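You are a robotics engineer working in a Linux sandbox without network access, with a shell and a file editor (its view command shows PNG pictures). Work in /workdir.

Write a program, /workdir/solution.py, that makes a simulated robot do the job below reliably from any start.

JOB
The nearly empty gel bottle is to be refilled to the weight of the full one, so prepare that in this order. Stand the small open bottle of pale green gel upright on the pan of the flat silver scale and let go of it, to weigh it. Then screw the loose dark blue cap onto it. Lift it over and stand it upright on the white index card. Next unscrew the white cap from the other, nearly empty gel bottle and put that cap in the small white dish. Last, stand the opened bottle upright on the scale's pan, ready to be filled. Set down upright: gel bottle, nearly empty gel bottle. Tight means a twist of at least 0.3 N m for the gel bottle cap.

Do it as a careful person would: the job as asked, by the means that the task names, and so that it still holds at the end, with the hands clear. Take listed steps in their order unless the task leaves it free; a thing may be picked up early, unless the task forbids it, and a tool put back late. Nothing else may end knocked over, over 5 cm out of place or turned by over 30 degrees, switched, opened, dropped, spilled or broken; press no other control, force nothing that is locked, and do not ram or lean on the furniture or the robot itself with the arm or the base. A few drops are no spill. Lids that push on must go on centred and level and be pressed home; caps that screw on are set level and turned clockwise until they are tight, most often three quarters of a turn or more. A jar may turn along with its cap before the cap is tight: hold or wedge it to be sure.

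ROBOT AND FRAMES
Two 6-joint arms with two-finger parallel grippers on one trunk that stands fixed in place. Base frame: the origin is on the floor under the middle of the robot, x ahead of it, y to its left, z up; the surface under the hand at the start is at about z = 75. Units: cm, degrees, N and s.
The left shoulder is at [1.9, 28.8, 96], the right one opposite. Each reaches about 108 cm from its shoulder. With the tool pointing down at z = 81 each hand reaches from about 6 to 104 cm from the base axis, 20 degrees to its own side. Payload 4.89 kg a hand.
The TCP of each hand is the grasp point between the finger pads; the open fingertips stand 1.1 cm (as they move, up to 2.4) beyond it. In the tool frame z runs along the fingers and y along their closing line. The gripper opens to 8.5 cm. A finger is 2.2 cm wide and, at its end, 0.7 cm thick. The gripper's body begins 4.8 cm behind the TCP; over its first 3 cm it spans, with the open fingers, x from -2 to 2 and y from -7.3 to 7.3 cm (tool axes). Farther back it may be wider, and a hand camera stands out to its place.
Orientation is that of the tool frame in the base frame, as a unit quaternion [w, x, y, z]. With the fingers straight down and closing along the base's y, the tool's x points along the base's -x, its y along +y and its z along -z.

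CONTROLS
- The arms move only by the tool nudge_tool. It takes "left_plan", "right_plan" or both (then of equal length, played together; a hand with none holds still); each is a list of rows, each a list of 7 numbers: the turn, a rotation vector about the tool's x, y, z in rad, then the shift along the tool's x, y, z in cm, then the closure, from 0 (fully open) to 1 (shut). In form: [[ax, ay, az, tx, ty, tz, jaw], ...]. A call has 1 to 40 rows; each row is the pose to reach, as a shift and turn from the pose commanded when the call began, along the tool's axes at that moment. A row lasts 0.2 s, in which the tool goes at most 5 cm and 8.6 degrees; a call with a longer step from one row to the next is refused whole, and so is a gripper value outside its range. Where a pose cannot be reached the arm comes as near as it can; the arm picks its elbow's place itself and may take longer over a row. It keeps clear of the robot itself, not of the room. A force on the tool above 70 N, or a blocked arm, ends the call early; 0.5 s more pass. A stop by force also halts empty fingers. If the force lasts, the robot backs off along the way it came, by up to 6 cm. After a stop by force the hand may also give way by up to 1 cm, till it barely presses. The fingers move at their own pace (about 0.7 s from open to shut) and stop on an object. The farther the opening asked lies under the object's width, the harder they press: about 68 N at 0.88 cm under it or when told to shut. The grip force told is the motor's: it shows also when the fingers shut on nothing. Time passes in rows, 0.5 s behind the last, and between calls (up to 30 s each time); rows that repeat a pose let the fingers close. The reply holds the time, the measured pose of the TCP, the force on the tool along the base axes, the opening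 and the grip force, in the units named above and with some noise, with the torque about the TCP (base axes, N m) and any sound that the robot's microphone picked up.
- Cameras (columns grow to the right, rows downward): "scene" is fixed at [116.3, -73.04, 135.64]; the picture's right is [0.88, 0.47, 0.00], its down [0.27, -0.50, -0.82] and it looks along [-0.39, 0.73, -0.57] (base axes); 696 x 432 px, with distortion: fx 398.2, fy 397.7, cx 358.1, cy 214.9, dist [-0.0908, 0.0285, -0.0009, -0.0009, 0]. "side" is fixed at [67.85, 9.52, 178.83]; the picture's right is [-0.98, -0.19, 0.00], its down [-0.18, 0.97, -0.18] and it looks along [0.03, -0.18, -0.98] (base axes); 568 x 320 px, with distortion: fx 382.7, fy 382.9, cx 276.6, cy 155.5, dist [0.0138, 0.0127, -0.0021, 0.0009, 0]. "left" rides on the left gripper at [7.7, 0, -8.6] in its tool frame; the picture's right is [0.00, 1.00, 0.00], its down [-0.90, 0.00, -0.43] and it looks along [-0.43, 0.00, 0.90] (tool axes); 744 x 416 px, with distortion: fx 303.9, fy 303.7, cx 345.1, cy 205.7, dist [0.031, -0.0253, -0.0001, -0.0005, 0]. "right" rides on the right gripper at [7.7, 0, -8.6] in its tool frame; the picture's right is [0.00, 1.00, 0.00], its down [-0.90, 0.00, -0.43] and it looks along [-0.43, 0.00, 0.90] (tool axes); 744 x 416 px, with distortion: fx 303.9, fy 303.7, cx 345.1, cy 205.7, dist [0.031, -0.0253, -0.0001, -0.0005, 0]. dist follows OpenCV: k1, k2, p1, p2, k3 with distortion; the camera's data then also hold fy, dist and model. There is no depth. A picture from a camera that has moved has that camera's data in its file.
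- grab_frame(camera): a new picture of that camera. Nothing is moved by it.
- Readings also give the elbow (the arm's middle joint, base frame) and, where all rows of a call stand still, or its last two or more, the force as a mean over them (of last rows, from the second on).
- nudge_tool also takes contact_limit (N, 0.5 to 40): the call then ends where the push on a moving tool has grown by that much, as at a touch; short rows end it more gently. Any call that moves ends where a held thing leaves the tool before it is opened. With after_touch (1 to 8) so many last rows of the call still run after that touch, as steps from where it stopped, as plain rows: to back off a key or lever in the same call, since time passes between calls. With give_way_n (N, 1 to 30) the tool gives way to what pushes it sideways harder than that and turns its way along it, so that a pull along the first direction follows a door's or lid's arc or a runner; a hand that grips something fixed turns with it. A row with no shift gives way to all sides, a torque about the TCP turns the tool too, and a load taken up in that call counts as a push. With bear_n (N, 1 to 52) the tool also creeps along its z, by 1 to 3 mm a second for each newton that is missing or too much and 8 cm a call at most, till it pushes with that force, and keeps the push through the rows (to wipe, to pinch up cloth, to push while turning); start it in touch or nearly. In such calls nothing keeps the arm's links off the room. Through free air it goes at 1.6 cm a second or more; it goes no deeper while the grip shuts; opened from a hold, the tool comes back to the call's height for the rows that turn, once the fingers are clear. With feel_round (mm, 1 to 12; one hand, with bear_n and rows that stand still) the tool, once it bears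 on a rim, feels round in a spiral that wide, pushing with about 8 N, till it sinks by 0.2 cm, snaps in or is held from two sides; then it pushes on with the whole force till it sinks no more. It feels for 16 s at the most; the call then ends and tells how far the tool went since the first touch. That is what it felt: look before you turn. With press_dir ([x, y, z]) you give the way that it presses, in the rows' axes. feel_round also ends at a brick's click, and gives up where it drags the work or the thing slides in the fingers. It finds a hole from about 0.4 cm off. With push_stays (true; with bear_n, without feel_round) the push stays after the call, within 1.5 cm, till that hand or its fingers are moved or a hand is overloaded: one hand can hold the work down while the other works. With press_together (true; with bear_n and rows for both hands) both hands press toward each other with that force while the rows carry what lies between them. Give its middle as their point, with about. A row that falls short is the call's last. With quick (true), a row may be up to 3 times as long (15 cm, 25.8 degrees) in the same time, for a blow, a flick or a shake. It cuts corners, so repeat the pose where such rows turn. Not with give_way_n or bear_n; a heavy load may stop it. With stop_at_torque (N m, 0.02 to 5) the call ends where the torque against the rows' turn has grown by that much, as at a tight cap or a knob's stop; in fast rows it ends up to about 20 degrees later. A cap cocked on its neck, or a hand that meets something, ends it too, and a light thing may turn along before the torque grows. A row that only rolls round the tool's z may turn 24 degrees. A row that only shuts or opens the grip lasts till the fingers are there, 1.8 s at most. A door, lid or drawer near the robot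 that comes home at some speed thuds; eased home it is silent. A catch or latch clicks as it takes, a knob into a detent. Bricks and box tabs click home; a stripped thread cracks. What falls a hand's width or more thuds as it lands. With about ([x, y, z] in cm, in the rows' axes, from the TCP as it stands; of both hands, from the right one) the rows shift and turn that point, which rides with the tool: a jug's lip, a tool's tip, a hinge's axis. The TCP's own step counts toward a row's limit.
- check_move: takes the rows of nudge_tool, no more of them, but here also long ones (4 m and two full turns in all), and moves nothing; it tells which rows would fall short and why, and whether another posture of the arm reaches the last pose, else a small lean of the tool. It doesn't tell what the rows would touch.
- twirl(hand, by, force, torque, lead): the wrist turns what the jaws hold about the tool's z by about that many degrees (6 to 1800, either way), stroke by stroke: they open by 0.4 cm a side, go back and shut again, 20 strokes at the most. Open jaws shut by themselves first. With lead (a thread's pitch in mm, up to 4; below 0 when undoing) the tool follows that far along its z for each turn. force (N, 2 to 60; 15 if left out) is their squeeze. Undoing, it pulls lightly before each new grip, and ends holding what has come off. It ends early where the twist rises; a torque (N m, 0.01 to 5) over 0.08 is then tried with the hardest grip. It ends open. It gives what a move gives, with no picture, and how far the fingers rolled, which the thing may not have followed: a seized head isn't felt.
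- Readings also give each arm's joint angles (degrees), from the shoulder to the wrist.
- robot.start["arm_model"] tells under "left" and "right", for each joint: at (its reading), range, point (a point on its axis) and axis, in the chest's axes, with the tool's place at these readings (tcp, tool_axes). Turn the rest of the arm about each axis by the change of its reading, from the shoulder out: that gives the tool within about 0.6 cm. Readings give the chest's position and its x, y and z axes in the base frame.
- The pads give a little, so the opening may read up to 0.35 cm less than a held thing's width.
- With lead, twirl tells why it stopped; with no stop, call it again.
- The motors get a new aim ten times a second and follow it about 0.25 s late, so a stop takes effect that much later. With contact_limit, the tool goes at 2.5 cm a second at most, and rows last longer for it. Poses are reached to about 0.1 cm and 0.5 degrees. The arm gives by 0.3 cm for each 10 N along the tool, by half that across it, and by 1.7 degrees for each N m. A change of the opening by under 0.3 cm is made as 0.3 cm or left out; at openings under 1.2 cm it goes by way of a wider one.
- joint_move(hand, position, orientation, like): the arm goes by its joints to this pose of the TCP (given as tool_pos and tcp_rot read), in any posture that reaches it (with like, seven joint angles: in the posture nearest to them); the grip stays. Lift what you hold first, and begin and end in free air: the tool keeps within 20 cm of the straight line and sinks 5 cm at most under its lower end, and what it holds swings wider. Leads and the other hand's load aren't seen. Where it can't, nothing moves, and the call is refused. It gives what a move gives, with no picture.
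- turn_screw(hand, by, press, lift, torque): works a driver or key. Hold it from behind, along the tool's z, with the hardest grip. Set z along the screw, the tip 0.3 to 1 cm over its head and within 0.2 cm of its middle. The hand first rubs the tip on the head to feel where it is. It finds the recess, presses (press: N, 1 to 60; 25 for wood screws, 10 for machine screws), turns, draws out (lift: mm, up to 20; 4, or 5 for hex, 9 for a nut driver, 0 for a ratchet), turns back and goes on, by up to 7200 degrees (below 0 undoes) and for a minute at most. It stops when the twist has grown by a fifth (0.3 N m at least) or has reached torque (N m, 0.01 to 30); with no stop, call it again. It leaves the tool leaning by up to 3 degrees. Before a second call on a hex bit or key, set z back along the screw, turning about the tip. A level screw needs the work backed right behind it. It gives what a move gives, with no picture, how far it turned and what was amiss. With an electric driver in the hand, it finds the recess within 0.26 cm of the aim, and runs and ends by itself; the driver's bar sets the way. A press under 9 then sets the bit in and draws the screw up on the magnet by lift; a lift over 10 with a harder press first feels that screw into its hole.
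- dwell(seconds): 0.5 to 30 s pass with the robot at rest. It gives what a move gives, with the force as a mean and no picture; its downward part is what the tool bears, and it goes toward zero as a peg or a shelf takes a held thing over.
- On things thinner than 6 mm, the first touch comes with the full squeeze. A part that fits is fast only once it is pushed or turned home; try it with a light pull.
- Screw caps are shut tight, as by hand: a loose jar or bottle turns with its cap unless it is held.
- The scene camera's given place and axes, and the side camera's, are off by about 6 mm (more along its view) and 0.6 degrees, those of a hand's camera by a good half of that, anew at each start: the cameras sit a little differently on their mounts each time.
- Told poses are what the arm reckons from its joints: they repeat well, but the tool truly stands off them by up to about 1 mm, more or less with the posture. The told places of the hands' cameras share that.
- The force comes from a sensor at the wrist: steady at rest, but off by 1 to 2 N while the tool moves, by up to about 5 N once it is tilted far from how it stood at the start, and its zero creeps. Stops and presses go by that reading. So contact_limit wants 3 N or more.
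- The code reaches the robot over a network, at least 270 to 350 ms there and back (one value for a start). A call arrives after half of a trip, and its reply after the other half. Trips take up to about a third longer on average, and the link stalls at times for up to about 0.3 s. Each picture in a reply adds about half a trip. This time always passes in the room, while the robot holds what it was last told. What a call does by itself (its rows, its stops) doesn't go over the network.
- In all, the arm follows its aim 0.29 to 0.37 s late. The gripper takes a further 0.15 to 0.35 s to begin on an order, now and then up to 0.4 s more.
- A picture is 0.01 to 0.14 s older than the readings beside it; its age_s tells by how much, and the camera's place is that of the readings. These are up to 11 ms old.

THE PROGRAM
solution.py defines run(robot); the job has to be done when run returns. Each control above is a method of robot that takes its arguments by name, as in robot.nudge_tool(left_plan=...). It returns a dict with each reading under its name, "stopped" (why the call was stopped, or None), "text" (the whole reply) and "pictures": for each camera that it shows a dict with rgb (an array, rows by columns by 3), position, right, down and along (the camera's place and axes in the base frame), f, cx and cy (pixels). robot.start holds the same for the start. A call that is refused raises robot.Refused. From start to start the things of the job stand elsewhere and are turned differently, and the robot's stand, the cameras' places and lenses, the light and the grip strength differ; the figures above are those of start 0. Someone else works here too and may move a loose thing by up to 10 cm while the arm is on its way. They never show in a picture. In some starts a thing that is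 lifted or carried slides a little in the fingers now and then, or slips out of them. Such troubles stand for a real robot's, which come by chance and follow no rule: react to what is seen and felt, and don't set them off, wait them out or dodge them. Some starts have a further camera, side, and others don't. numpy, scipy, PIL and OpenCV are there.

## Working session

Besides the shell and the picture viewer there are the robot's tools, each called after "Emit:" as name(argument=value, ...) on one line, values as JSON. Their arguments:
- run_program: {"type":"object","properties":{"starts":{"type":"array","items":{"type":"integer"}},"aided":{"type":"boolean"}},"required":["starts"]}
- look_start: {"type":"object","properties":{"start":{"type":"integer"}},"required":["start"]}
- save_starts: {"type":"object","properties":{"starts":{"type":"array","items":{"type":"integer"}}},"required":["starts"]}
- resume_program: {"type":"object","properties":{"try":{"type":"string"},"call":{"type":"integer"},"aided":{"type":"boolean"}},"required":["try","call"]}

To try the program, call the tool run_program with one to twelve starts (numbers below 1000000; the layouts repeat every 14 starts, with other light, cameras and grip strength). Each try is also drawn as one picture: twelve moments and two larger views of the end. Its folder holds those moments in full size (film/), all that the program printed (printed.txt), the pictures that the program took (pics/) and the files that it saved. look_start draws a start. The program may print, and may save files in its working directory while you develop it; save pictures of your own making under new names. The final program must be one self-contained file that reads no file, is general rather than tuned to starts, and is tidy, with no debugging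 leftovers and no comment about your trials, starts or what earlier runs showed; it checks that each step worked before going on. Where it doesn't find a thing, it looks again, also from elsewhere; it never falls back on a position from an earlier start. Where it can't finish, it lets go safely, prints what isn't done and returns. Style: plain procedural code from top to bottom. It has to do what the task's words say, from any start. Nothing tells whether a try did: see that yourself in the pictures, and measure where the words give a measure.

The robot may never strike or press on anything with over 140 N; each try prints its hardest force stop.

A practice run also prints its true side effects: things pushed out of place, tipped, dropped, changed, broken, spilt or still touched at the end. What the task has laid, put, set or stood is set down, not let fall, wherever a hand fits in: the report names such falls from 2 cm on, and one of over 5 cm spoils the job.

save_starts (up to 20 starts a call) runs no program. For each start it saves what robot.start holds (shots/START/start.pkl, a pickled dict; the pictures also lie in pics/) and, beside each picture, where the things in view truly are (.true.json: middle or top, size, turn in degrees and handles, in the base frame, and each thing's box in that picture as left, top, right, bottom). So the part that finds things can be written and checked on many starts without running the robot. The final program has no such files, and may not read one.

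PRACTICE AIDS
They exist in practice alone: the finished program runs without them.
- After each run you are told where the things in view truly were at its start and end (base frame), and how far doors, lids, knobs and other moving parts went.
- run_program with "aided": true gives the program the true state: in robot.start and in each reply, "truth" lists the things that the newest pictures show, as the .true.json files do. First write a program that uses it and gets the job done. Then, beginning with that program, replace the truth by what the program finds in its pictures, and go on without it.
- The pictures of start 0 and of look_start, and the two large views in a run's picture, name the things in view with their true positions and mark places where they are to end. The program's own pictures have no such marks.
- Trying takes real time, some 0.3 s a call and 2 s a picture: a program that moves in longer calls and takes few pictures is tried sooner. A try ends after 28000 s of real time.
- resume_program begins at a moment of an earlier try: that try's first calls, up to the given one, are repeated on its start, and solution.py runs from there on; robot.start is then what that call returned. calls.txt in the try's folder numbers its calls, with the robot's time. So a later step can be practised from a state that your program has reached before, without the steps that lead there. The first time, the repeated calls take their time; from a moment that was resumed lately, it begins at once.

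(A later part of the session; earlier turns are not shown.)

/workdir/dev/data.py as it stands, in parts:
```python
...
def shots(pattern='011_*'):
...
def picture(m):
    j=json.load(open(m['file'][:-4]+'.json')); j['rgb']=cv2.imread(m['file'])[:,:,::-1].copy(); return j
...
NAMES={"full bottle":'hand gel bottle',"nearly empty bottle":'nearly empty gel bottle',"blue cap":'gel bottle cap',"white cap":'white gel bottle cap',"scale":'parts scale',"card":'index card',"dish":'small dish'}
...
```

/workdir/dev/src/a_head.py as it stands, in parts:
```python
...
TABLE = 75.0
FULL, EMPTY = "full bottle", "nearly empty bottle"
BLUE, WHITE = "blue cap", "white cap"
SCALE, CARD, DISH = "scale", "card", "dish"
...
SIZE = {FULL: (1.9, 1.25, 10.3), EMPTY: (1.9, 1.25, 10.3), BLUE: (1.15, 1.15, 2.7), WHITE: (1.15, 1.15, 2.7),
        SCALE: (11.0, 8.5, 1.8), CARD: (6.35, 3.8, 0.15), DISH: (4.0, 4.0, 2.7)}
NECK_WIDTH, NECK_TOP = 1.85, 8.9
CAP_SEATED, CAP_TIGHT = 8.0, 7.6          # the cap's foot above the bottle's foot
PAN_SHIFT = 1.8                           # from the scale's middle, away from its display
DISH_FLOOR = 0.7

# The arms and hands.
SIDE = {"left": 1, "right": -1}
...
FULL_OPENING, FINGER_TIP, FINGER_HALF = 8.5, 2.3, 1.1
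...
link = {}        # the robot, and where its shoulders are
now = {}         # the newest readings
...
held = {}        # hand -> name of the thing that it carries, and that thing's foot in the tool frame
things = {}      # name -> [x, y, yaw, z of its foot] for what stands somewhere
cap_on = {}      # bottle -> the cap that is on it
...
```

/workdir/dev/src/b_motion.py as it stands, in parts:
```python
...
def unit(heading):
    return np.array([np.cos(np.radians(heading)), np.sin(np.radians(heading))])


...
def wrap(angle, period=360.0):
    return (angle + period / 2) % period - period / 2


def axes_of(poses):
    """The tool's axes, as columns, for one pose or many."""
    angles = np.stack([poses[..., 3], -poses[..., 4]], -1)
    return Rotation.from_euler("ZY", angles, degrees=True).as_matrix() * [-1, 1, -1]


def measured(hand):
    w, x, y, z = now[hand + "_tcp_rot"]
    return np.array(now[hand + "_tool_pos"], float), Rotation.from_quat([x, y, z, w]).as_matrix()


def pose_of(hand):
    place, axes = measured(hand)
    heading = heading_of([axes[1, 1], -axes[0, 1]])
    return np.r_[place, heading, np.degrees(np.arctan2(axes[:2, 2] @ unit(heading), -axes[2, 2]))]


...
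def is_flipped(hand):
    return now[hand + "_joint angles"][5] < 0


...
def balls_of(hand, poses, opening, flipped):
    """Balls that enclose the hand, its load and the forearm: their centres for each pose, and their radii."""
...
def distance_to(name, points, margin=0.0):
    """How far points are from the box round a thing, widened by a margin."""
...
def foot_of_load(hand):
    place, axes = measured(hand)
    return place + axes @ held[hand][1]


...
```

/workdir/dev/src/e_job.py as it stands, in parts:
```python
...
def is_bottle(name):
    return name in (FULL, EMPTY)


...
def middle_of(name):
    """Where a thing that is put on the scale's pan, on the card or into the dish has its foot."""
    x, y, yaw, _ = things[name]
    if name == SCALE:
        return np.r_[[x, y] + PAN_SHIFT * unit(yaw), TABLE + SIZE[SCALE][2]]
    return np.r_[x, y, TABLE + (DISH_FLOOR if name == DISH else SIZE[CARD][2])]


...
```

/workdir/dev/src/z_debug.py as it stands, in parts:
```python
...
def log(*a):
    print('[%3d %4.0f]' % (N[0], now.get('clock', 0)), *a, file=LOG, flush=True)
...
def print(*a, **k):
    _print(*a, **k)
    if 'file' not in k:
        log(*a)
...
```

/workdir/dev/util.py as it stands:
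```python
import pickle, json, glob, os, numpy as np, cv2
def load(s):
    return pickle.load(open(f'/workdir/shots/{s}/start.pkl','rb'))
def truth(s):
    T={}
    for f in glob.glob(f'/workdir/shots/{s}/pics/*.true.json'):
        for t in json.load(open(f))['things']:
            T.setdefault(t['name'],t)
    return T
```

```bash
cd /workdir; cat > dev/src/c_see.py <<'E'
# ---------------------------------------------------------------- seeing

def ramp(values, low, high):
    return np.clip((values - low) / (high - low), 0, 1)


def project(view, points):
    """The pixels and depths of points in a view."""
    local = (points - view["position"]) @ np.array([view["right"], view["down"], view["along"]]).T
    depth = np.maximum(local[..., 2:], 1.0)
    flat = np.clip(local[..., :2] / depth, -4, 4)
    square = np.minimum((flat ** 2).sum(-1, keepdims=True), 2.2)
    bent = flat * (1 + view["dist"][0] * square + view["dist"][1] * square ** 2)
    return (bent * view["f"] + [view["cx"], view["cy"]]).astype(np.float32), depth[..., 0]


def sample(image, pixels):
    """An image's values at rows of pixels; zero outside the picture."""
    return cv2.remap(image, pixels.astype(np.float32), None, cv2.INTER_LINEAR)


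def view_of(picture):
    """Adds to a picture its colours, as lightness, redness and yellowness, and where no hand is in the way.

    The wooden table top serves as the reference for brightness and colour cast.
    """
    red, green, blue = np.log(cv2.GaussianBlur(picture["rgb"].astype(np.float32), (0, 0), 0.9) + 6).transpose(2, 0, 1)
    colours = np.dstack([green, red - green, green - blue])
    wood = (colours[..., 1] > 0.15) & (colours[..., 2] > 0.3)
    if wood.any():
        colours += WOOD - np.median(colours[wood], 0)
    view = dict(picture, colours=colours, clear=np.ones(green.shape, np.float32))
    for hand in SIDE:
        for corners in solids_of_hand(hand, np.linalg.norm(pose_of(hand)[:3] - view["position"]) < 13):
            blank_out(view["clear"], view, corners)
    return view


def solids_of_hand(hand, own):
    """The corners of solids that enclose a gripper and its load, and the arm if it is not the camera's own."""
    place, axes = measured(hand)
    inner = now[hand + "_gripper_width"] / 2 - 0.3
    tip = FINGER_TIP + 0.3 - 1.2 * (inner / 4) ** 2
    pad = [(x, y, z) for x in (-1.4, 1.4) for y, z in ((inner, tip), (inner + 1.3, tip), (inner, -3), (inner + 2.5, -3))]
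    knuckle = [(x, y, z) for x in (-2.2, 2.2) for y, z in ((inner + 0.4, -1.5), (inner + 2.6, -1.5), (1, -6), (8, -6))]
    solids = [place + np.multiply(part, [1, side, 1]) @ axes.T for part in (pad, knuckle) for side in (1, -1)]
    if hand in held:
        solids.append(solid_of(held[hand][0], np.insert(foot_of_load(hand), 2, pose_of(hand)[3])[None], 0.4)[0])
    if not own:
        centres, radii = balls_of(hand, pose_of(hand)[None], 2 * inner, is_flipped(hand))
        spokes = np.r_[np.eye(3), -np.eye(3)]
        solids += [centre + 1.3 * radius * spokes for centre, radius in zip(centres[0], radii)]
    return solids


def blank_out(mask, view, corners):
    pixels, depth = project(view, corners)
    if depth.mean() > 3:
        cv2.fillConvexPoly(mask, cv2.convexHull(pixels.round().astype(np.int32)), 0)


def ring(length, width, height, corner=None):
    """Points round an ellipse, or round a rectangle with corners of the given radius."""
    spokes = unit(np.arange(20) * 18 + 9).T
    flat = spokes * [length, width] if corner is None else np.sign(spokes) * [length - corner, width - corner] + corner * spokes
    return np.c_[flat, np.full(len(flat), height)]


def solid_of(name, places, grown=0.0, cap_only=False):
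    """For each of many places, the corners of a thing that stands there."""
    length, width, height = np.add(SIZE[name], grown)
    cap = [ring(1.15 + grown, 1.15 + grown, z) for z in (CAP_TIGHT, CAP_TIGHT + 2.6 + grown)]
    if cap_only:
        rings = cap
    elif is_bottle(name):
        rings = [ring(length - 0.1, width - 0.05, 0.1), ring(length, width, SHOULDER)]
        rings += cap[1:] if name in cap_on else [ring(0.8 + grown, 0.8 + grown, SHOULDER + 1.2 + 2 * grown)]
    elif name == DISH:
        rings = [ring(length - 1.3, width - 1.3, 0), ring(length, width, height - 0.1)]
    elif name in (SCALE, CARD):
        rings = [ring(length, width, height, 2.0 if name == SCALE else 0.0)]
    else:
        rings = [ring(length, width, 0), ring(length, width, height - 0.1)]
    points = np.concatenate(rings)
    cos, sin = unit(places[:, 2:3])
    turned = np.stack([cos * points[:, 0] - sin * points[:, 1], sin * points[:, 0] + cos * points[:, 1],
                       0 * cos + points[:, 2]], -1)
    return turned + places[:, None, [0, 1, 3]]


def outline(view, solids, count):
    """Evenly spread pixels round the silhouettes of solids, their outward normals, and the pixels to a cm."""
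    pixels, depth = project(view, solids)
    directions = unit(np.arange(0, 360, 15) + 4).astype(np.float32)
    corners = np.take_along_axis(pixels, (pixels @ directions).argmax(1)[..., None], 1)
    edges = np.roll(corners, -1, 1) - corners
    lengths = np.linalg.norm(edges, axis=-1) + 1e-4
    ends = lengths.cumsum(1)
    along = (np.arange(count) + 0.5) / count * ends[:, -1:]
    edge = np.arange(len(solids))[:, None], (along[..., None] > ends[:, None]).sum(-1)
    tangents = edges[edge] / lengths[edge][..., None]
    points = corners[edge] + edges[edge] - tangents * (ends[edge] - along)[..., None]
    return points, tangents[..., ::-1] * [1, -1], view["f"] / depth.mean(1)[:, None, None]


def likeness(name, colours):
    """How well colours fit a thing, from 0 to 1."""
    light, red, yellow = np.moveaxis(colours, -1, 0)
    if name == BLUE:
        return ramp(yellow, 0.0, -0.2) * ramp(light, 0.1, -0.1)
    if is_bottle(name):
        return ramp(red, 0.24, 0.1) * ramp(light, -1.2, -0.8)
    darkest = {SCALE: -0.5, DISH: -0.3, CARD: 0.0, WHITE: -0.1}[name]
    return ramp(np.hypot(red, 0.6 * yellow), 0.27, 0.14) * ramp(light, darkest - 0.3, darkest)


def contrast(name, inner, rim, outer):
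    """How much the colours across an outline speak for a thing's edge, from 0 to 1."""
    weights = np.array([3.0, 7.0, 4.0], np.float32)
    step = np.linalg.norm((inner - outer) * weights, axis=-1)
    if is_bottle(name):
        line = np.linalg.norm((rim - outer) * weights, axis=-1)
        greener = outer[..., 1] - np.minimum(inner[..., 1], rim[..., 1])
        return 0.5 * ramp(np.maximum(step, line), 0.1, 0.8) + 0.5 * ramp(greener, 0.01, 0.09)
    return ramp(step, 0.1, 1.6) * (0.3 + 0.7 * likeness(name, inner))


def match(name, solids, views, masks, band, count):
    """How well the views show a thing in each of the solids: by its edge, taken so many cm wide, and its colour."""
    edge, seen, colour, filled = np.zeros((4, len(solids)))
    for view, mask in zip(views, masks):
        points, normals, scale = outline(view, solids, count)
        reach = np.maximum(band * scale, 1.5) * normals
        clear = sample(mask, points - reach) * sample(mask, points + reach)
        across = [sample(view["colours"], points + shift * reach) for shift in (-1, 0, 1)]
        edge += (contrast(name, *across) * clear).mean(1)
        seen += clear.mean(1)
        middle = points.mean(1, keepdims=True)
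        inside = middle + (points - middle) * np.resize([0.25, 0.55, 0.8], count)[:, None]
        clear = sample(mask, inside)
        colour += (likeness(name, sample(view["colours"], inside)) * clear).mean(1)
        filled += clear.mean(1)
    least = 0.3 + 0.2 * len(views)
    return edge / np.maximum(seen, least) * (0.3 + 0.7 * colour / np.maximum(filled, least))


def support_at(name, xy):
    """The height on which a thing would stand at each of many places."""
    height = np.full(len(xy), TABLE)
    for other in (CARD, DISH, SCALE):
        if other in things and name not in (CARD, DISH, SCALE):
            height[distance_to(other, np.c_[xy, 0 * height]) == 0] = middle_of(other)[2]
    return height


def rate(name, places, views, masks, band, count):
    places[:, 3] = support_at(name, places[:, :2])
    score = match(name, solid_of(name, places), views, masks, band, count)
    if name in cap_on:
        cap = match(cap_on[name], solid_of(name, places, cap_only=True), views, masks, band, count // 2)
        score = np.sqrt(score * cap)
    return score


def grid_of(*axes):
    return np.stack(np.meshgrid(*axes), -1).reshape(-1, len(axes)).astype(float)


def refine(name, place, views, masks):
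    """The best fit near a rough place, and its score."""
    length, width, _ = SIZE[name]
    for step, band in ((0.4, 0.4), (0.2, 0.25), (0.1, 0.18)):
        shifts = step * np.arange(-2, 3)
        turns = [0] if length == width else step * np.arange(-3, 4) * (75 if is_bottle(name) else 10)
        places = place + grid_of(shifts, shifts, turns, [0])
        scores = rate(name, places, views, masks, band, 48)
        place = places[np.argmax(scores)]
    return scores.max(), place


def candidates(name, views, near=None):
    """The best fits of a thing to the views, with their scores: within 13 cm of near, or anywhere in reach."""
    masks = [view["clear"].copy() for view in views]
    for other, place in things.items():
        if other not in (name, SCALE, CARD) and (other != DISH or name in (SCALE, CARD)):
            for view, mask in zip(views, masks):
                blank_out(mask, view, solid_of(other, place[None], 0.2)[0])
    length, width, _ = SIZE[name]
    step = 1.0 if name in (SCALE, CARD, DISH) else 0.7
    if near is None:
        xy = grid_of(np.arange(40, 112, step), np.arange(-62, 46, step))
    else:
        xy = grid_of(*[np.arange(-13, 13.1, step)] * 2)
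        xy = near[:2] + xy[np.linalg.norm(xy, axis=1) < 13]
    places = np.c_[xy, 0 * xy[:, 0], support_at(name, xy)]
    middles = solid_of(name, places, -0.35 * width)[:, ::3]
    seen, fitting = np.zeros((2, len(places)))
    for view, mask in zip(views, masks):
        pixels = project(view, middles)[0]
        seen += sample(mask, pixels).mean(1)
        fitting += (sample(mask, pixels) * likeness(name, sample(view["colours"], pixels))).mean(1)
    places = places[np.argsort(-fitting / np.maximum(seen, 0.5))[:1500 if near is None else 300]]
    turns = [0] if length == width else np.arange(0, 180, 60 if is_bottle(name) else 12)
    places = (places[:, None] + grid_of([0], [0], turns, [0])).reshape(-1, 4)
    scores = rate(name, places, views, masks, 0.8 * step, 24)
    fits = []
    for _ in range(4):
        best = places[np.argmax(scores)]
        fits.append(refine(name, best, views, masks))
        scores[np.linalg.norm(places[:, :2] - best[:2], axis=1) < 1.6] = -1
    return sorted(fits, key=lambda fit: -fit[0])


def locate(name, views, near=None):
    """The place [x, y, yaw, z] at which the views show a thing, or None."""
    score, place = candidates(name, views, near)[0]
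    if name == SCALE:
        place[2] = wrap(place[2], 180)
    return place if score > SURE[name] else None


E
python3 - <<'E'
p='/workdir/dev/src/a_head.py'; s=open(p).read()
s=s.replace("NECK_WIDTH, NECK_TOP = 1.85, 8.9\n","SHOULDER = 6.9                            # where a bottle starts to narrow\n")
s=s.replace("DISH_FLOOR = 0.7\n","""DISH_FLOOR = 0.4
WOOD = np.array([0.0, 0.27, 0.43], np.float32)    # the table's lightness, redness and yellowness; grey has neither
SURE = {FULL: 0.3, EMPTY: 0.3, BLUE: 0.3, WHITE: 0.3, SCALE: 0.4, CARD: 0.4, DISH: 0.4}    # least score of a find
""")
open(p,'w').write(s)
E
cat > dev/evalv.py <<'E'
import sys, types, time, pickle; sys.path.insert(0,'/workdir/dev')
from data import *
from util import load
from scipy.spatial.transform import Rotation as R
def module():
    S = types.ModuleType('S'); exec(compile(''.join(open(f'/workdir/dev/src/{n}.py').read() for n in ('a_head','b_motion','c_see','d_look','e_job')), 'sol', 'exec'), S.__dict__)
    st = load(0)
    for h in S.SIDE: S.link[h] = np.add(st["chest position"], st["arm_model"][h]["point"][0])
    S.log = lambda *a: None
    return S
def restore(S, m):
    for h in S.SIDE:
        p = np.array(m['poses'][h]); S.now[h+'_tool_pos'] = p[:3]; S.now[h+'_tcp_rot'] = np.roll(R.from_matrix(S.axes_of(p)).as_quat(), 1)
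        S.now[h+'_gripper_width'] = m['widths'][h]; S.now[h+'_joint angles'] = m['joints'][h]
    S.held.clear(); S.held.update({h: (v[0], np.array(v[1])) for h, v in m['held'].items()})
    S.cap_on.clear(); S.cap_on.update(m['cap_on']); S.things.clear(); S.things.update({k: np.array(v) for k, v in m['things'].items()})
    return S.view_of(picture(m))
def true_of(m, n):
    t = m['truth'][NAMES[n]]; return np.array([*t['centre'][:2], t['yaw'] + (90 if n == 'scale' else 0), t['foot_top_z'][0]])
def one_run(run):
    S = module(); ms = shots(run); out = []
    def note(kind, m, n, fits, dt):
        t = true_of(m, n); d = [np.linalg.norm(f[1][:2]-t[:2]) for f in fits]
        wrong = max([f[0] for f, x in zip(fits, d) if x > 2] + [0]); right = [f for f, x in zip(fits, d) if x <= 2]
        r = right[0] if right else (0, fits[0][1]); e = r[1][:2]-t[:2]; h = m['poses'][m['camera']][3]
        out.append(dict(kind=kind, run=run, k=m['k'], name=n, score=r[0], wrong=wrong, err=np.array([e@S.unit(h), e@S.unit(h+90)]), dyaw=S.wrap(r[1][2]-t[2], 180), dt=dt, cam=m['camera'], place=fits[0][1]))
    if MODE in ('all', 'survey'):
        views = [restore(S, m) for m in ms[:3]]; S.things.clear()
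        for n in (S.SCALE, S.CARD, S.DISH, S.BLUE, S.EMPTY, S.FULL):
            t0 = time.time(); fits = S.candidates(n, views); note('survey', ms[2], n, fits, time.time()-t0); S.things[n] = fits[0][1]
    for m in ms[3:] if MODE in ('all', 'near') else []:
        view = restore(S, m)
        for n, _, near, _ in m.get('asked', []):
            if near is None or (ONLY and ONLY not in n): continue
            t0 = time.time(); fits = S.candidates(n, [view], np.array(near)); st = m['stack']
            kind = ('side' if m['poses'][m['camera']][4] < -40 else 'hover' if 'lower_onto' in st else 'loaded' if m['held'] else 'inspect') + (' on' if true_of(m, n)[3] > 75.1 else '') + (' capped' if n in m['cap_on'] else '')
            note(kind, m, n, fits, time.time()-t0)
    return out
MODE = sys.argv[1] if len(sys.argv) > 1 else 'all'; ONLY = sys.argv[2] if len(sys.argv) > 2 else ''
if __name__ == '__main__':
    from multiprocessing import Pool
    cv2.setNumThreads(1)
    runs = sorted({m['run'] for p in os.environ.get('RUNS', '011_*').split() for m in shots(p)})
    with Pool(2) as p: res = sum(p.map(one_run, runs, chunksize=1), [])
    pickle.dump(res, open('/workdir/dev/res.pkl', 'wb'))
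    for key in sorted({(r['name'], r['kind']) for r in res}):
        rs = [r for r in res if (r['name'], r['kind']) == key]; g = lambda k: np.array([r[k] for r in rs]); e = g('err'); ok = g('score') > 0
        worst = min(rs, key=lambda r: r['score']-r['wrong'])
        print('%-12s %-17s n=%2d score %.2f/%.2f wrong %.2f/%.2f bad %d | err %5.2f %5.2f max %.2f | yaw %2.0f/%2.0f | %.1fs worst %s.%d %.2f %.2f' % (key[0][-12:], key[1], len(rs), g('score').min(), np.median(g('score')), np.median(g('wrong')), g('wrong').max(), (g('wrong') >= g('score')).sum(),
              *(e[ok].mean(0) if ok.any() else (0, 0)), np.linalg.norm(e[ok], axis=1).max() if ok.any() else 0, *((np.median(abs(g('dyaw')[ok])), abs(g('dyaw')[ok]).max()) if ok.any() and 'cap' not in key[0] and key[0] != 'dish' else (0, 0)), g('dt').mean(), worst['run'][-2:], worst['k'], worst['score'], worst['wrong']))
E
export OMP_NUM_THREADS=1 OPENBLAS_NUM_THREADS=1; time python3 dev/evalv.py all
```

```text
blue cap     hover             n=13 score 0.65/0.72 wrong 0.04/0.07 bad 0 | err  0.10 -0.07 max 0.67 | yaw  0/ 0 | 0.1s worst 17.13 0.65 0.07
blue cap     inspect           n=12 score 0.90/0.97 wrong 0.04/0.06 bad 0 | err  0.14 -0.04 max 0.61 | yaw  0/ 0 | 0.1s worst 25.12 0.90 0.06
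blue cap     survey            n=12 score 0.20/0.55 wrong 0.15/0.42 bad 1 | err -0.12 -0.11 max 1.17 | yaw  0/ 0 | 0.7s worst 21.2 0.20 0.21
card         inspect           n=27 score 0.91/1.00 wrong 0.36/0.51 bad 0 | err -0.05 -0.07 max 0.68 | yaw  0/ 1 | 0.3s worst 23.19 1.00 0.51
card         loaded            n=13 score 0.78/0.99 wrong 0.52/0.89 bad 1 | err  0.01 -0.01 max 0.63 | yaw  0/ 1 | 0.3s worst 26.16 0.78 0.82
card         survey            n=12 score 0.00/0.88 wrong 0.40/0.60 bad 1 | err -0.13 -0.00 max 0.92 | yaw  0/ 0 | 3.0s worst 19.2 0.00 0.47
dish         inspect           n=21 score 0.72/0.83 wrong 0.00/0.19 bad 0 | err  0.05  0.01 max 0.71 | yaw  0/ 0 | 0.1s worst 18.23 0.79 0.19
dish         loaded            n=12 score 0.58/0.83 wrong 0.14/0.26 bad 0 | err -0.03  0.06 max 0.71 | yaw  0/ 0 | 0.1s worst 14.25 0.58 0.26
dish         survey            n=12 score 0.64/0.81 wrong 0.40/0.44 bad 0 | err -0.36 -0.03 max 1.17 | yaw  0/ 0 | 0.5s worst 18.2 0.64 0.44
full bottle  hover             n=25 score 0.77/0.88 wrong 0.49/0.61 bad 0 | err  0.15 -0.01 max 0.82 | yaw  8/30 | 0.3s worst 19.5 0.77 0.57
full bottle  hover capped      n=13 score 0.52/0.61 wrong 0.12/0.18 bad 0 | err -0.02  0.04 max 0.64 | yaw 24/40 | 0.4s worst 23.15 0.57 0.18
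full bottle  hover on          n=12 score 0.58/0.68 wrong 0.56/0.68 bad 1 | err  0.02  0.05 max 0.52 | yaw  4/10 | 0.3s worst 21.12 0.59 0.61
full bottle  inspect           n=12 score 0.85/0.92 wrong 0.42/0.57 bad 0 | err  0.11  0.03 max 0.70 | yaw  6/19 | 0.3s worst 23.4 0.90 0.55
full bottle  inspect capped    n= 2 score 0.57/0.61 wrong 0.16/0.19 bad 0 | err  0.12  0.22 max 0.30 | yaw  4/ 8 | 0.4s worst 23.17 0.57 0.13
full bottle  inspect on        n=12 score 0.71/0.79 wrong 0.39/0.46 bad 0 | err  0.11  0.09 max 0.61 | yaw  3/14 | 0.3s worst 25.7 0.74 0.46
full bottle  inspect on capped n=12 score 0.57/0.63 wrong 0.16/0.25 bad 0 | err  0.03 -0.03 max 0.49 | yaw 11/30 | 0.4s worst 25.17 0.57 0.21
full bottle  side              n=12 score 0.85/0.95 wrong 0.32/0.54 bad 0 | err  0.06  0.06 max 0.74 | yaw  7/18 | 0.3s worst 15.11 0.94 0.54
full bottle  survey            n=12 score 0.78/0.85 wrong 0.59/0.63 bad 0 | err -0.14 -0.07 max 0.78 | yaw  5/26 | 1.8s worst 24.2 0.78 0.60
empty bottle hover             n=12 score 0.55/0.59 wrong 0.33/0.79 bad 2 | err  0.30  0.01 max 0.72 | yaw 13/16 | 0.3s worst 15.28 0.58 0.79
empty bottle hover capped      n=24 score 0.85/0.92 wrong 0.35/0.67 bad 0 | err  0.07 -0.07 max 0.66 | yaw 14/52 | 0.4s worst 26.20 0.91 0.67
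empty bottle inspect capped    n=12 score 0.92/0.95 wrong 0.28/0.54 bad 0 | err  0.08 -0.08 max 0.54 | yaw 26/47 | 0.4s worst 25.19 0.96 0.54
empty bottle inspect on        n=12 score 0.59/0.65 wrong 0.40/0.43 bad 0 | err  0.25  0.09 max 0.58 | yaw  1/20 | 0.3s worst 21.32 0.59 0.39
empty bottle side capped       n=12 score 0.85/0.87 wrong 0.25/0.58 bad 0 | err  0.13  0.15 max 0.78 | yaw  9/28 | 0.4s worst 15.22 0.86 0.58
empty bottle survey            n=12 score 0.71/0.81 wrong 0.43/0.50 bad 0 | err -0.12 -0.12 max 0.76 | yaw 14/23 | 2.5s worst 22.2 0.71 0.46
scale        inspect           n=37 score 0.51/0.96 wrong 0.48/0.56 bad 0 | err  0.08  0.04 max 0.55 | yaw  0/ 1 | 0.3s worst 21.9 0.53 0.36
scale        loaded            n=24 score 0.46/0.70 wrong 0.56/0.87 bad 7 | err  0.74  0.20 max 1.96 | yaw  0/ 2 | 0.4s worst 24.6 0.49 0.75
scale        survey            n=12 score 0.56/0.82 wrong 0.40/0.55 bad 0 | err -0.19 -0.10 max 1.20 | yaw  0/ 1 | 3.3s worst 25.2 0.56 0.37
white cap    hover             n= 9 score 0.81/0.93 wrong 0.38/0.74 bad 0 | err  0.12  0.00 max 0.44 | yaw  0/ 0 | 0.1s worst 19.24 0.84 0.74
white cap    inspect on        n=12 score 0.00/0.46 wrong 0.47/0.66 bad 8 | err  0.58  0.07 max 1.81 | yaw  0/ 0 | 0.1s worst 21.28 0.00 0.60
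real	2m19.166s
user	4m11.140s
sys	0m12.268s
```

```bash
cd /workdir && wc -l dev/src/*.py && cat dev/src/a_head.py dev/src/b_motion.py
```

```text
   49 dev/src/a_head.py
  273 dev/src/b_motion.py
   30 dev/src/c_aided.py
  221 dev/src/c_see.py
   78 dev/src/d_look.py
  433 dev/src/e_job.py
   24 dev/src/x_collect.py
   61 dev/src/z_debug.py
 1169 total
"""Prepare the refill of a gel bottle: weigh and cap the full one, open and weigh the empty one.

Units are cm, degrees and N. A hand's pose is [x, y, z, heading, lean]: the fingers close along a
level line at right angles to the heading, and lean from straight down toward the heading.
"""
import cv2
import numpy as np
from scipy import ndimage, optimize
from scipy.spatial import Delaunay
from scipy.spatial.transform import Rotation

TABLE = 75.0
FULL, EMPTY = "full bottle", "nearly empty bottle"
BLUE, WHITE = "blue cap", "white cap"
SCALE, CARD, DISH = "scale", "card", "dish"

# Half length, half width and height of each thing; a bottle's height counts a cap.
SIZE = {FULL: (1.9, 1.25, 10.3), EMPTY: (1.9, 1.25, 10.3), BLUE: (1.15, 1.15, 2.7), WHITE: (1.15, 1.15, 2.7),
        SCALE: (11.0, 8.5, 1.8), CARD: (6.35, 3.8, 0.15), DISH: (4.0, 4.0, 2.7)}
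SHOULDER = 6.9                            # where a bottle starts to narrow
CAP_SEATED, CAP_TIGHT = 8.0, 7.6          # the cap's foot above the bottle's foot
PAN_SHIFT = 1.8                           # from the scale's middle, away from its display
DISH_FLOOR = 0.4
WOOD = np.array([0.0, 0.27, 0.43], np.float32)    # the table's lightness, redness and yellowness; grey has neither
SURE = {FULL: 0.3, EMPTY: 0.3, BLUE: 0.3, WHITE: 0.3, SCALE: 0.4, CARD: 0.4, DISH: 0.4}    # least score of a find

# The arms and hands.
SIDE = {"left": 1, "right": -1}
UPPER_ARM, FOREARM, WRIST_OFFSET, WRIST, HAND = 42.5, 39.2, 13.4, 10.0, 24.2
FULL_OPENING, FINGER_TIP, FINGER_HALF = 8.5, 2.3, 1.1
CAMERA = np.array([7.7, 0.0, -8.6])       # in the tool frame
PARK = {"left": np.array([50.0, 42.0, 108.0, 0.0, 0.0]), "right": np.array([50.0, -45.0, 108.0, 0.0, 0.0])}
HOVER = TABLE + 14.5
HOLD_LEAN, HOLD_HEIGHT = -78.0, 4.7       # the left hand steadies a bottle from the side, camera on top

link = {}        # the robot, and where its shoulders are
now = {}         # the newest readings
closure = {}     # what each gripper was last told
held = {}        # hand -> name of the thing that it carries, and that thing's foot in the tool frame
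things = {}      # name -> [x, y, yaw, z of its foot] for what stands somewhere
cap_on = {}      # bottle -> the cap that is on it
steadied = []    # the bottle that the left hand holds from the side, if any
well_known = set()   # things that were measured from close by, or put there


class Setback(Exception):
    """A step did not work out; it may be tried again."""


# ---------------------------------------------------------------- geometry of the arms

def unit(heading):
    return np.array([np.cos(np.radians(heading)), np.sin(np.radians(heading))])


def heading_of(vector):
    return float(np.degrees(np.arctan2(vector[1], vector[0])))


def wrap(angle, period=360.0):
    return (angle + period / 2) % period - period / 2


def axes_of(poses):
    """The tool's axes, as columns, for one pose or many."""
    angles = np.stack([poses[..., 3], -poses[..., 4]], -1)
    return Rotation.from_euler("ZY", angles, degrees=True).as_matrix() * [-1, 1, -1]


def measured(hand):
    w, x, y, z = now[hand + "_tcp_rot"]
    return np.array(now[hand + "_tool_pos"], float), Rotation.from_quat([x, y, z, w]).as_matrix()


def pose_of(hand):
    place, axes = measured(hand)
    heading = heading_of([axes[1, 1], -axes[0, 1]])
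    return np.r_[place, heading, np.degrees(np.arctan2(axes[:2, 2] @ unit(heading), -axes[2, 2]))]


def raised(pose, z):
    return np.r_[pose[:2], z, pose[3:]]


def arm_layout(hand, poses, flipped):
    """For each pose: the arm's stretch (1 is straight), the wrist's roll, and points on wrist and forearm."""
    axes = axes_of(poses)
    shoulder = link[hand]
    centre = poses[:, :3] - HAND * axes[:, :, 2] - shoulder
    radius = np.maximum(np.hypot(centre[:, 0], centre[:, 1]), WRIST_OFFSET + 1)
    plane = np.arctan2(centre[:, 1], centre[:, 0]) + SIDE[hand] * np.arcsin(WRIST_OFFSET / radius)
    normal = np.stack([-np.sin(plane), np.cos(plane), 0 * plane], 1)
    bend = np.cross(axes[:, :, 2], normal) * (-1 if flipped else 1)
    bend /= np.linalg.norm(bend, axis=1, keepdims=True) + 1e-9
    roll = np.degrees(np.arctan2((bend * axes[:, :, 1]).sum(1), -(bend * axes[:, :, 0]).sum(1)))
    joint = centre - WRIST * bend
    wrist = joint + SIDE[hand] * WRIST_OFFSET * normal
    span = np.linalg.norm(wrist, axis=1, keepdims=True)
    along = np.minimum((span ** 2 + UPPER_ARM ** 2 - FOREARM ** 2) / (2 * span), UPPER_ARM)
    elbow = wrist / span * along + np.cross(wrist / span, normal) * np.sqrt(UPPER_ARM ** 2 - along ** 2)
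    points = [joint, (joint + wrist) / 2] + [wrist + k * (elbow - wrist) for k in (0, 0.2, 0.4)]
    return span[:, 0] / (UPPER_ARM + FOREARM), roll, np.stack(points, 1) + shoulder


def is_flipped(hand):
    return now[hand + "_joint angles"][5] < 0


def in_reach(hand, poses, flipped=False, stretch_limit=0.992):
    stretch, roll, _ = arm_layout(hand, poses, flipped)
    return (stretch < stretch_limit) & (stretch > 0.35) & (np.abs(roll) < 165)


def balls_of(hand, poses, opening, flipped):
    """Balls that enclose the hand, its load and the forearm: their centres for each pose, and their radii."""
    half = opening / 2
    balls = [(8.2, 0, -9.7, 2.1), (-3.2, 0, -9.6, 2.2), (0, 0, -7.0, 2.6), (0, 0, -11, 3.9), (0, 0, -16, 3.9),
             (0, 0, -20.5, 4.1), (0, 0, -24.5, 5.0)]
    for side in (1, -1):
        balls += [(0, side * (half + 0.1), 1.3, 1.0), (0, side * (half + 0.5), -0.7, 1.3),
                  (0, side * (half + 1.6), -3.2, 1.6), (0, side * (half / 2 + 3.6), -6.3, 1.9)]
    balls = np.array(balls)
    axes = axes_of(poses)
    centres = [poses[:, None, :3] + np.einsum("nij,kj->nki", axes, balls[:, :3]), arm_layout(hand, poses, flipped)[2]]
    radii = [balls[:, 3], np.full(5, 4.8)]
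    if hand in held:
        name, foot = held[hand]
        radius, _, height = SIZE[name]
        heights = np.arange(radius, height - 1, 1.5)
        centres.append((poses[:, :3] + axes @ foot)[:, None] + heights[:, None] * [0, 0, 1])
        radii.append(np.full(len(heights), radius))
    return np.concatenate(centres, 1), np.concatenate(radii)


def distance_to(name, points, margin=0.0):
    """How far points are from the box round a thing, widened by a margin."""
    x, y, yaw, foot = things[name]
    offset = points[..., :2] - [x, y]
    length, width, height = SIZE[name]
    along, across = np.abs(offset @ unit(yaw)) - length, np.abs(offset @ unit(yaw + 90)) - width
    aside = np.hypot(np.maximum(along, 0), np.maximum(across, 0))
    if length == width:
        aside = np.linalg.norm(offset, axis=-1) - length
    return np.hypot(np.maximum(aside - margin, 0), np.maximum(points[..., 2] - foot - height, 0))


def gaps_of(hand, poses, opening, ignore=(), flipped=False, other_arm=True, margin=0.0):
    """For each pose, the gaps between the arm and each thing on the table, and the other arm."""
    centres, radii = balls_of(hand, poses, opening, flipped)
    gaps = [np.full(len(poses), 10.0)]
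    gaps += [(distance_to(name, centres, margin) - radii).min(1) for name in things if name not in (CARD, *ignore)]
    if other_arm:
        other = "left" if hand == "right" else "right"
        others, other_radii = balls_of(other, pose_of(other)[None], now[other + "_gripper_width"], is_flipped(other))
        apart = np.linalg.norm(centres[:, :, None] - others[0], axis=-1) - radii[:, None] - other_radii
        gaps.append(apart.min((1, 2)) - margin)
    return np.stack(gaps, 1)


# ---------------------------------------------------------------- moving

def command(control, **arguments):
    robot = link["robot"]
    try:
        reply = getattr(robot, control)(**arguments)
    except robot.Refused as refusal:
        raise Setback(f"{control} was refused: {refusal}")
    now.update(reply)
    return reply


def play(hand, poses, **options):
    """One call through the given poses. Returns whether it ran to its end."""
    place, axes = measured(hand)
    turns = Rotation.from_matrix(axes.T @ axes_of(poses)).as_rotvec()
    rows = np.c_[turns, (poses[:, :3] - place) @ axes, np.full(len(poses), closure[hand])]
    reply = command("nudge_tool", **{hand + "_plan": rows.tolist()}, **options)
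    check_load(hand)
    return not reply["stopped"]


def foot_of_load(hand):
    place, axes = measured(hand)
    return place + axes @ held[hand][1]


def check_load(hand):
    if hand in held and (now[hand + "_grasp_force"] < 5 or now[hand + "_gripper_width"] < 1.85):
        foot = foot_of_load(hand)
        name = held.pop(hand)[0]
        things[name] = np.r_[foot[:2], pose_of(hand)[3], TABLE]
        raise Setback(f"the {name} slipped out of the fingers")


def follow(hand, corners):
    """Straight moves through free air from corner to corner, each starting and ending softly."""
    calls = [[]]
    for start, end in zip(corners, corners[1:]):
        change = end - start
        rows = max(np.linalg.norm(change[:3]) / (1.8 if hand in held else 2.9), np.hypot(*change[3:]) / 5.3)
        legs = int(np.ceil(rows / 27 - 1e-3))
        for leg in range(legs):
            time = np.linspace(0, 1, int(np.ceil(rows / legs)) + 2)[1:, None]
            poses = list(start + change * (leg + time ** 2 * (3 - 2 * time)) / legs)
            if calls[-1] and (len(calls[-1]) + len(poses) > 38 or abs(poses[-1][3] - calls[-1][0][3]) > 150):
                calls.append([])
            calls[-1] += poses + poses[-1:]
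    for poses in calls:
        if poses and not play(hand, np.array(poses)):
            raise Setback(f"the {hand} hand was stopped on its way: {now['stopped']}")
    if np.linalg.norm(pose_of(hand)[:3] - corners[-1][:3]) > 0.8:
        raise Setback(f"the {hand} hand did not get to where it was sent")


def glide(hand, goal):
    start = pose_of(hand)
    follow(hand, [start, np.r_[goal[:3], start[3] + wrap(goal[3] - start[3]), goal[4]]])


def creep(hand, goal, limit=4.0, step=0.45):
    """A slow straight move that ends at a touch. Returns whether it touched."""
    start = pose_of(hand)
    change = goal - start
    change[3] = wrap(change[3])
    rows = int(np.clip(np.ceil(np.linalg.norm(change[:3]) / step), 1, 39))
    share = np.r_[np.arange(1, rows + 1) / rows, 1]
    return not play(hand, start + change * share[:, None], contact_limit=limit)


def settle(hand, goal):
    """Takes out what is left between the tool and a goal that it has all but reached."""
    for _ in range(2):
        if np.linalg.norm(pose_of(hand)[:2] - goal[:2]) > 0.04:
            play(hand, np.array([goal, goal]))


def routes(start, goal, climb_cost):
    """Ways from one pose to another that rise, cross and sink, the best first."""
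    shortest = wrap(goal[3] - start[3])
    across = np.r_[unit(heading_of(goal[:2] - start[:2]) + 90), 0, 0, 0]
    ways = []
    for turn in (shortest, shortest - np.copysign(360, shortest)):
        end = np.r_[goal[:3], start[3] + turn, goal[4]]
        for height in np.r_[min(start[2], goal[2]), np.arange(max(start[2], goal[2]), TABLE + 42, 1.5)]:
            first, last = raised(start, max(start[2], height)), raised(end, max(end[2], height))
            for detour in (0, 5, -5, 10, -10, 16, -16, 22, -22):
                via = [(first + last) / 2 + detour * across] * bool(detour)
                cost = climb_cost * (first[2] + last[2]) + 0.3 * abs(detour) + abs(turn) / 180
                ways.append((cost, [start, first, *via, last, end]))
    return [corners for _, corners in sorted(ways, key=lambda way: way[0])]


def travel(hand, goal, opening=None):
    """Goes to a pose past all that is in the way, with a load as low as may be; empty fingers may open meanwhile."""
    flipped = is_flipped(hand)
    widest = max(now[hand + "_gripper_width"], opening or 0)
    share = np.linspace(0, 1, 20)[:, None]
    for corners in routes(pose_of(hand), goal, 1.0 if hand in held else 0.4):
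        path = np.concatenate([a + share * (b - a) for a, b in zip(corners, corners[1:])])
        stretch, roll, _ = arm_layout(hand, path, flipped)
        if stretch.max() > max(0.998, stretch[0]) or np.abs(np.unwrap(roll, period=360)).max() > max(170, abs(roll[0]) + 1):
            continue
        gaps = gaps_of(hand, path, widest, flipped=flipped, margin=1.5)
        if (gaps.min(0) > np.minimum(np.minimum(gaps[0], gaps[-1]), 1.2) - 0.1).all():
            if opening is not None:
                closure[hand] = 1 - opening / FULL_OPENING
            return follow(hand, corners)
    raise Setback(f"there is no clear way for the {hand} hand")


def set_jaws(hand, opening):
    """Drives the fingers toward an opening. Returns the width at which they stopped."""
    closure[hand] = 1 - opening / FULL_OPENING
    command("nudge_tool", **{hand + "_plan": [[0, 0, 0, 0, 0, 0, closure[hand]]] * 2})
    return now[hand + "_gripper_width"]


def rise(hand):
    pose = pose_of(hand)
    if pose[2] < HOVER - 0.5:
        glide(hand, raised(pose, HOVER))


def flip_left_wrist(flipped):
    """Changes the left arm between its posture for working from above and that for holding from the side."""
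    if is_flipped("left") != flipped:
        side_pose, top_pose = np.r_[55, 28, TABLE + 27, 150, HOLD_LEAN], np.r_[55, 28, TABLE + 27, 0, 0]
        travel("left", top_pose if flipped else side_pose, FULL_OPENING)
        goal = side_pose if flipped else top_pose
        x, y, z, w = Rotation.from_matrix(axes_of(goal)).as_quat()
        command("joint_move", hand="left", position=goal[:3].tolist(), orientation=[w, x, y, z],
                like=[-10, 10, 0, 125, 30, -50, -10] if flipped else [0, 5, 0, 100, 105, 90, 0])
        if is_flipped("left") != flipped:
            raise Setback("the left wrist did not change its posture")


def park(hand):
    if hand == "left":
        flip_left_wrist(False)
    if np.linalg.norm(pose_of(hand)[:3] - PARK[hand][:3]) > 2:
        travel(hand, PARK[hand], FULL_OPENING)


def unclamp():
    """The left hand lets go of the bottle that it steadies."""
    if steadied:
        park("right")
        set_jaws("left", 6.0)
        steadied.clear()
        rise("left")


def call_up(hand):
    """Makes room for one hand to work from above; a left hand that steadies a bottle stays for the right one."""
    if hand == "left":
        park("right")
        unclamp()
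        flip_left_wrist(False)
    elif not steadied:
        park("left")
```

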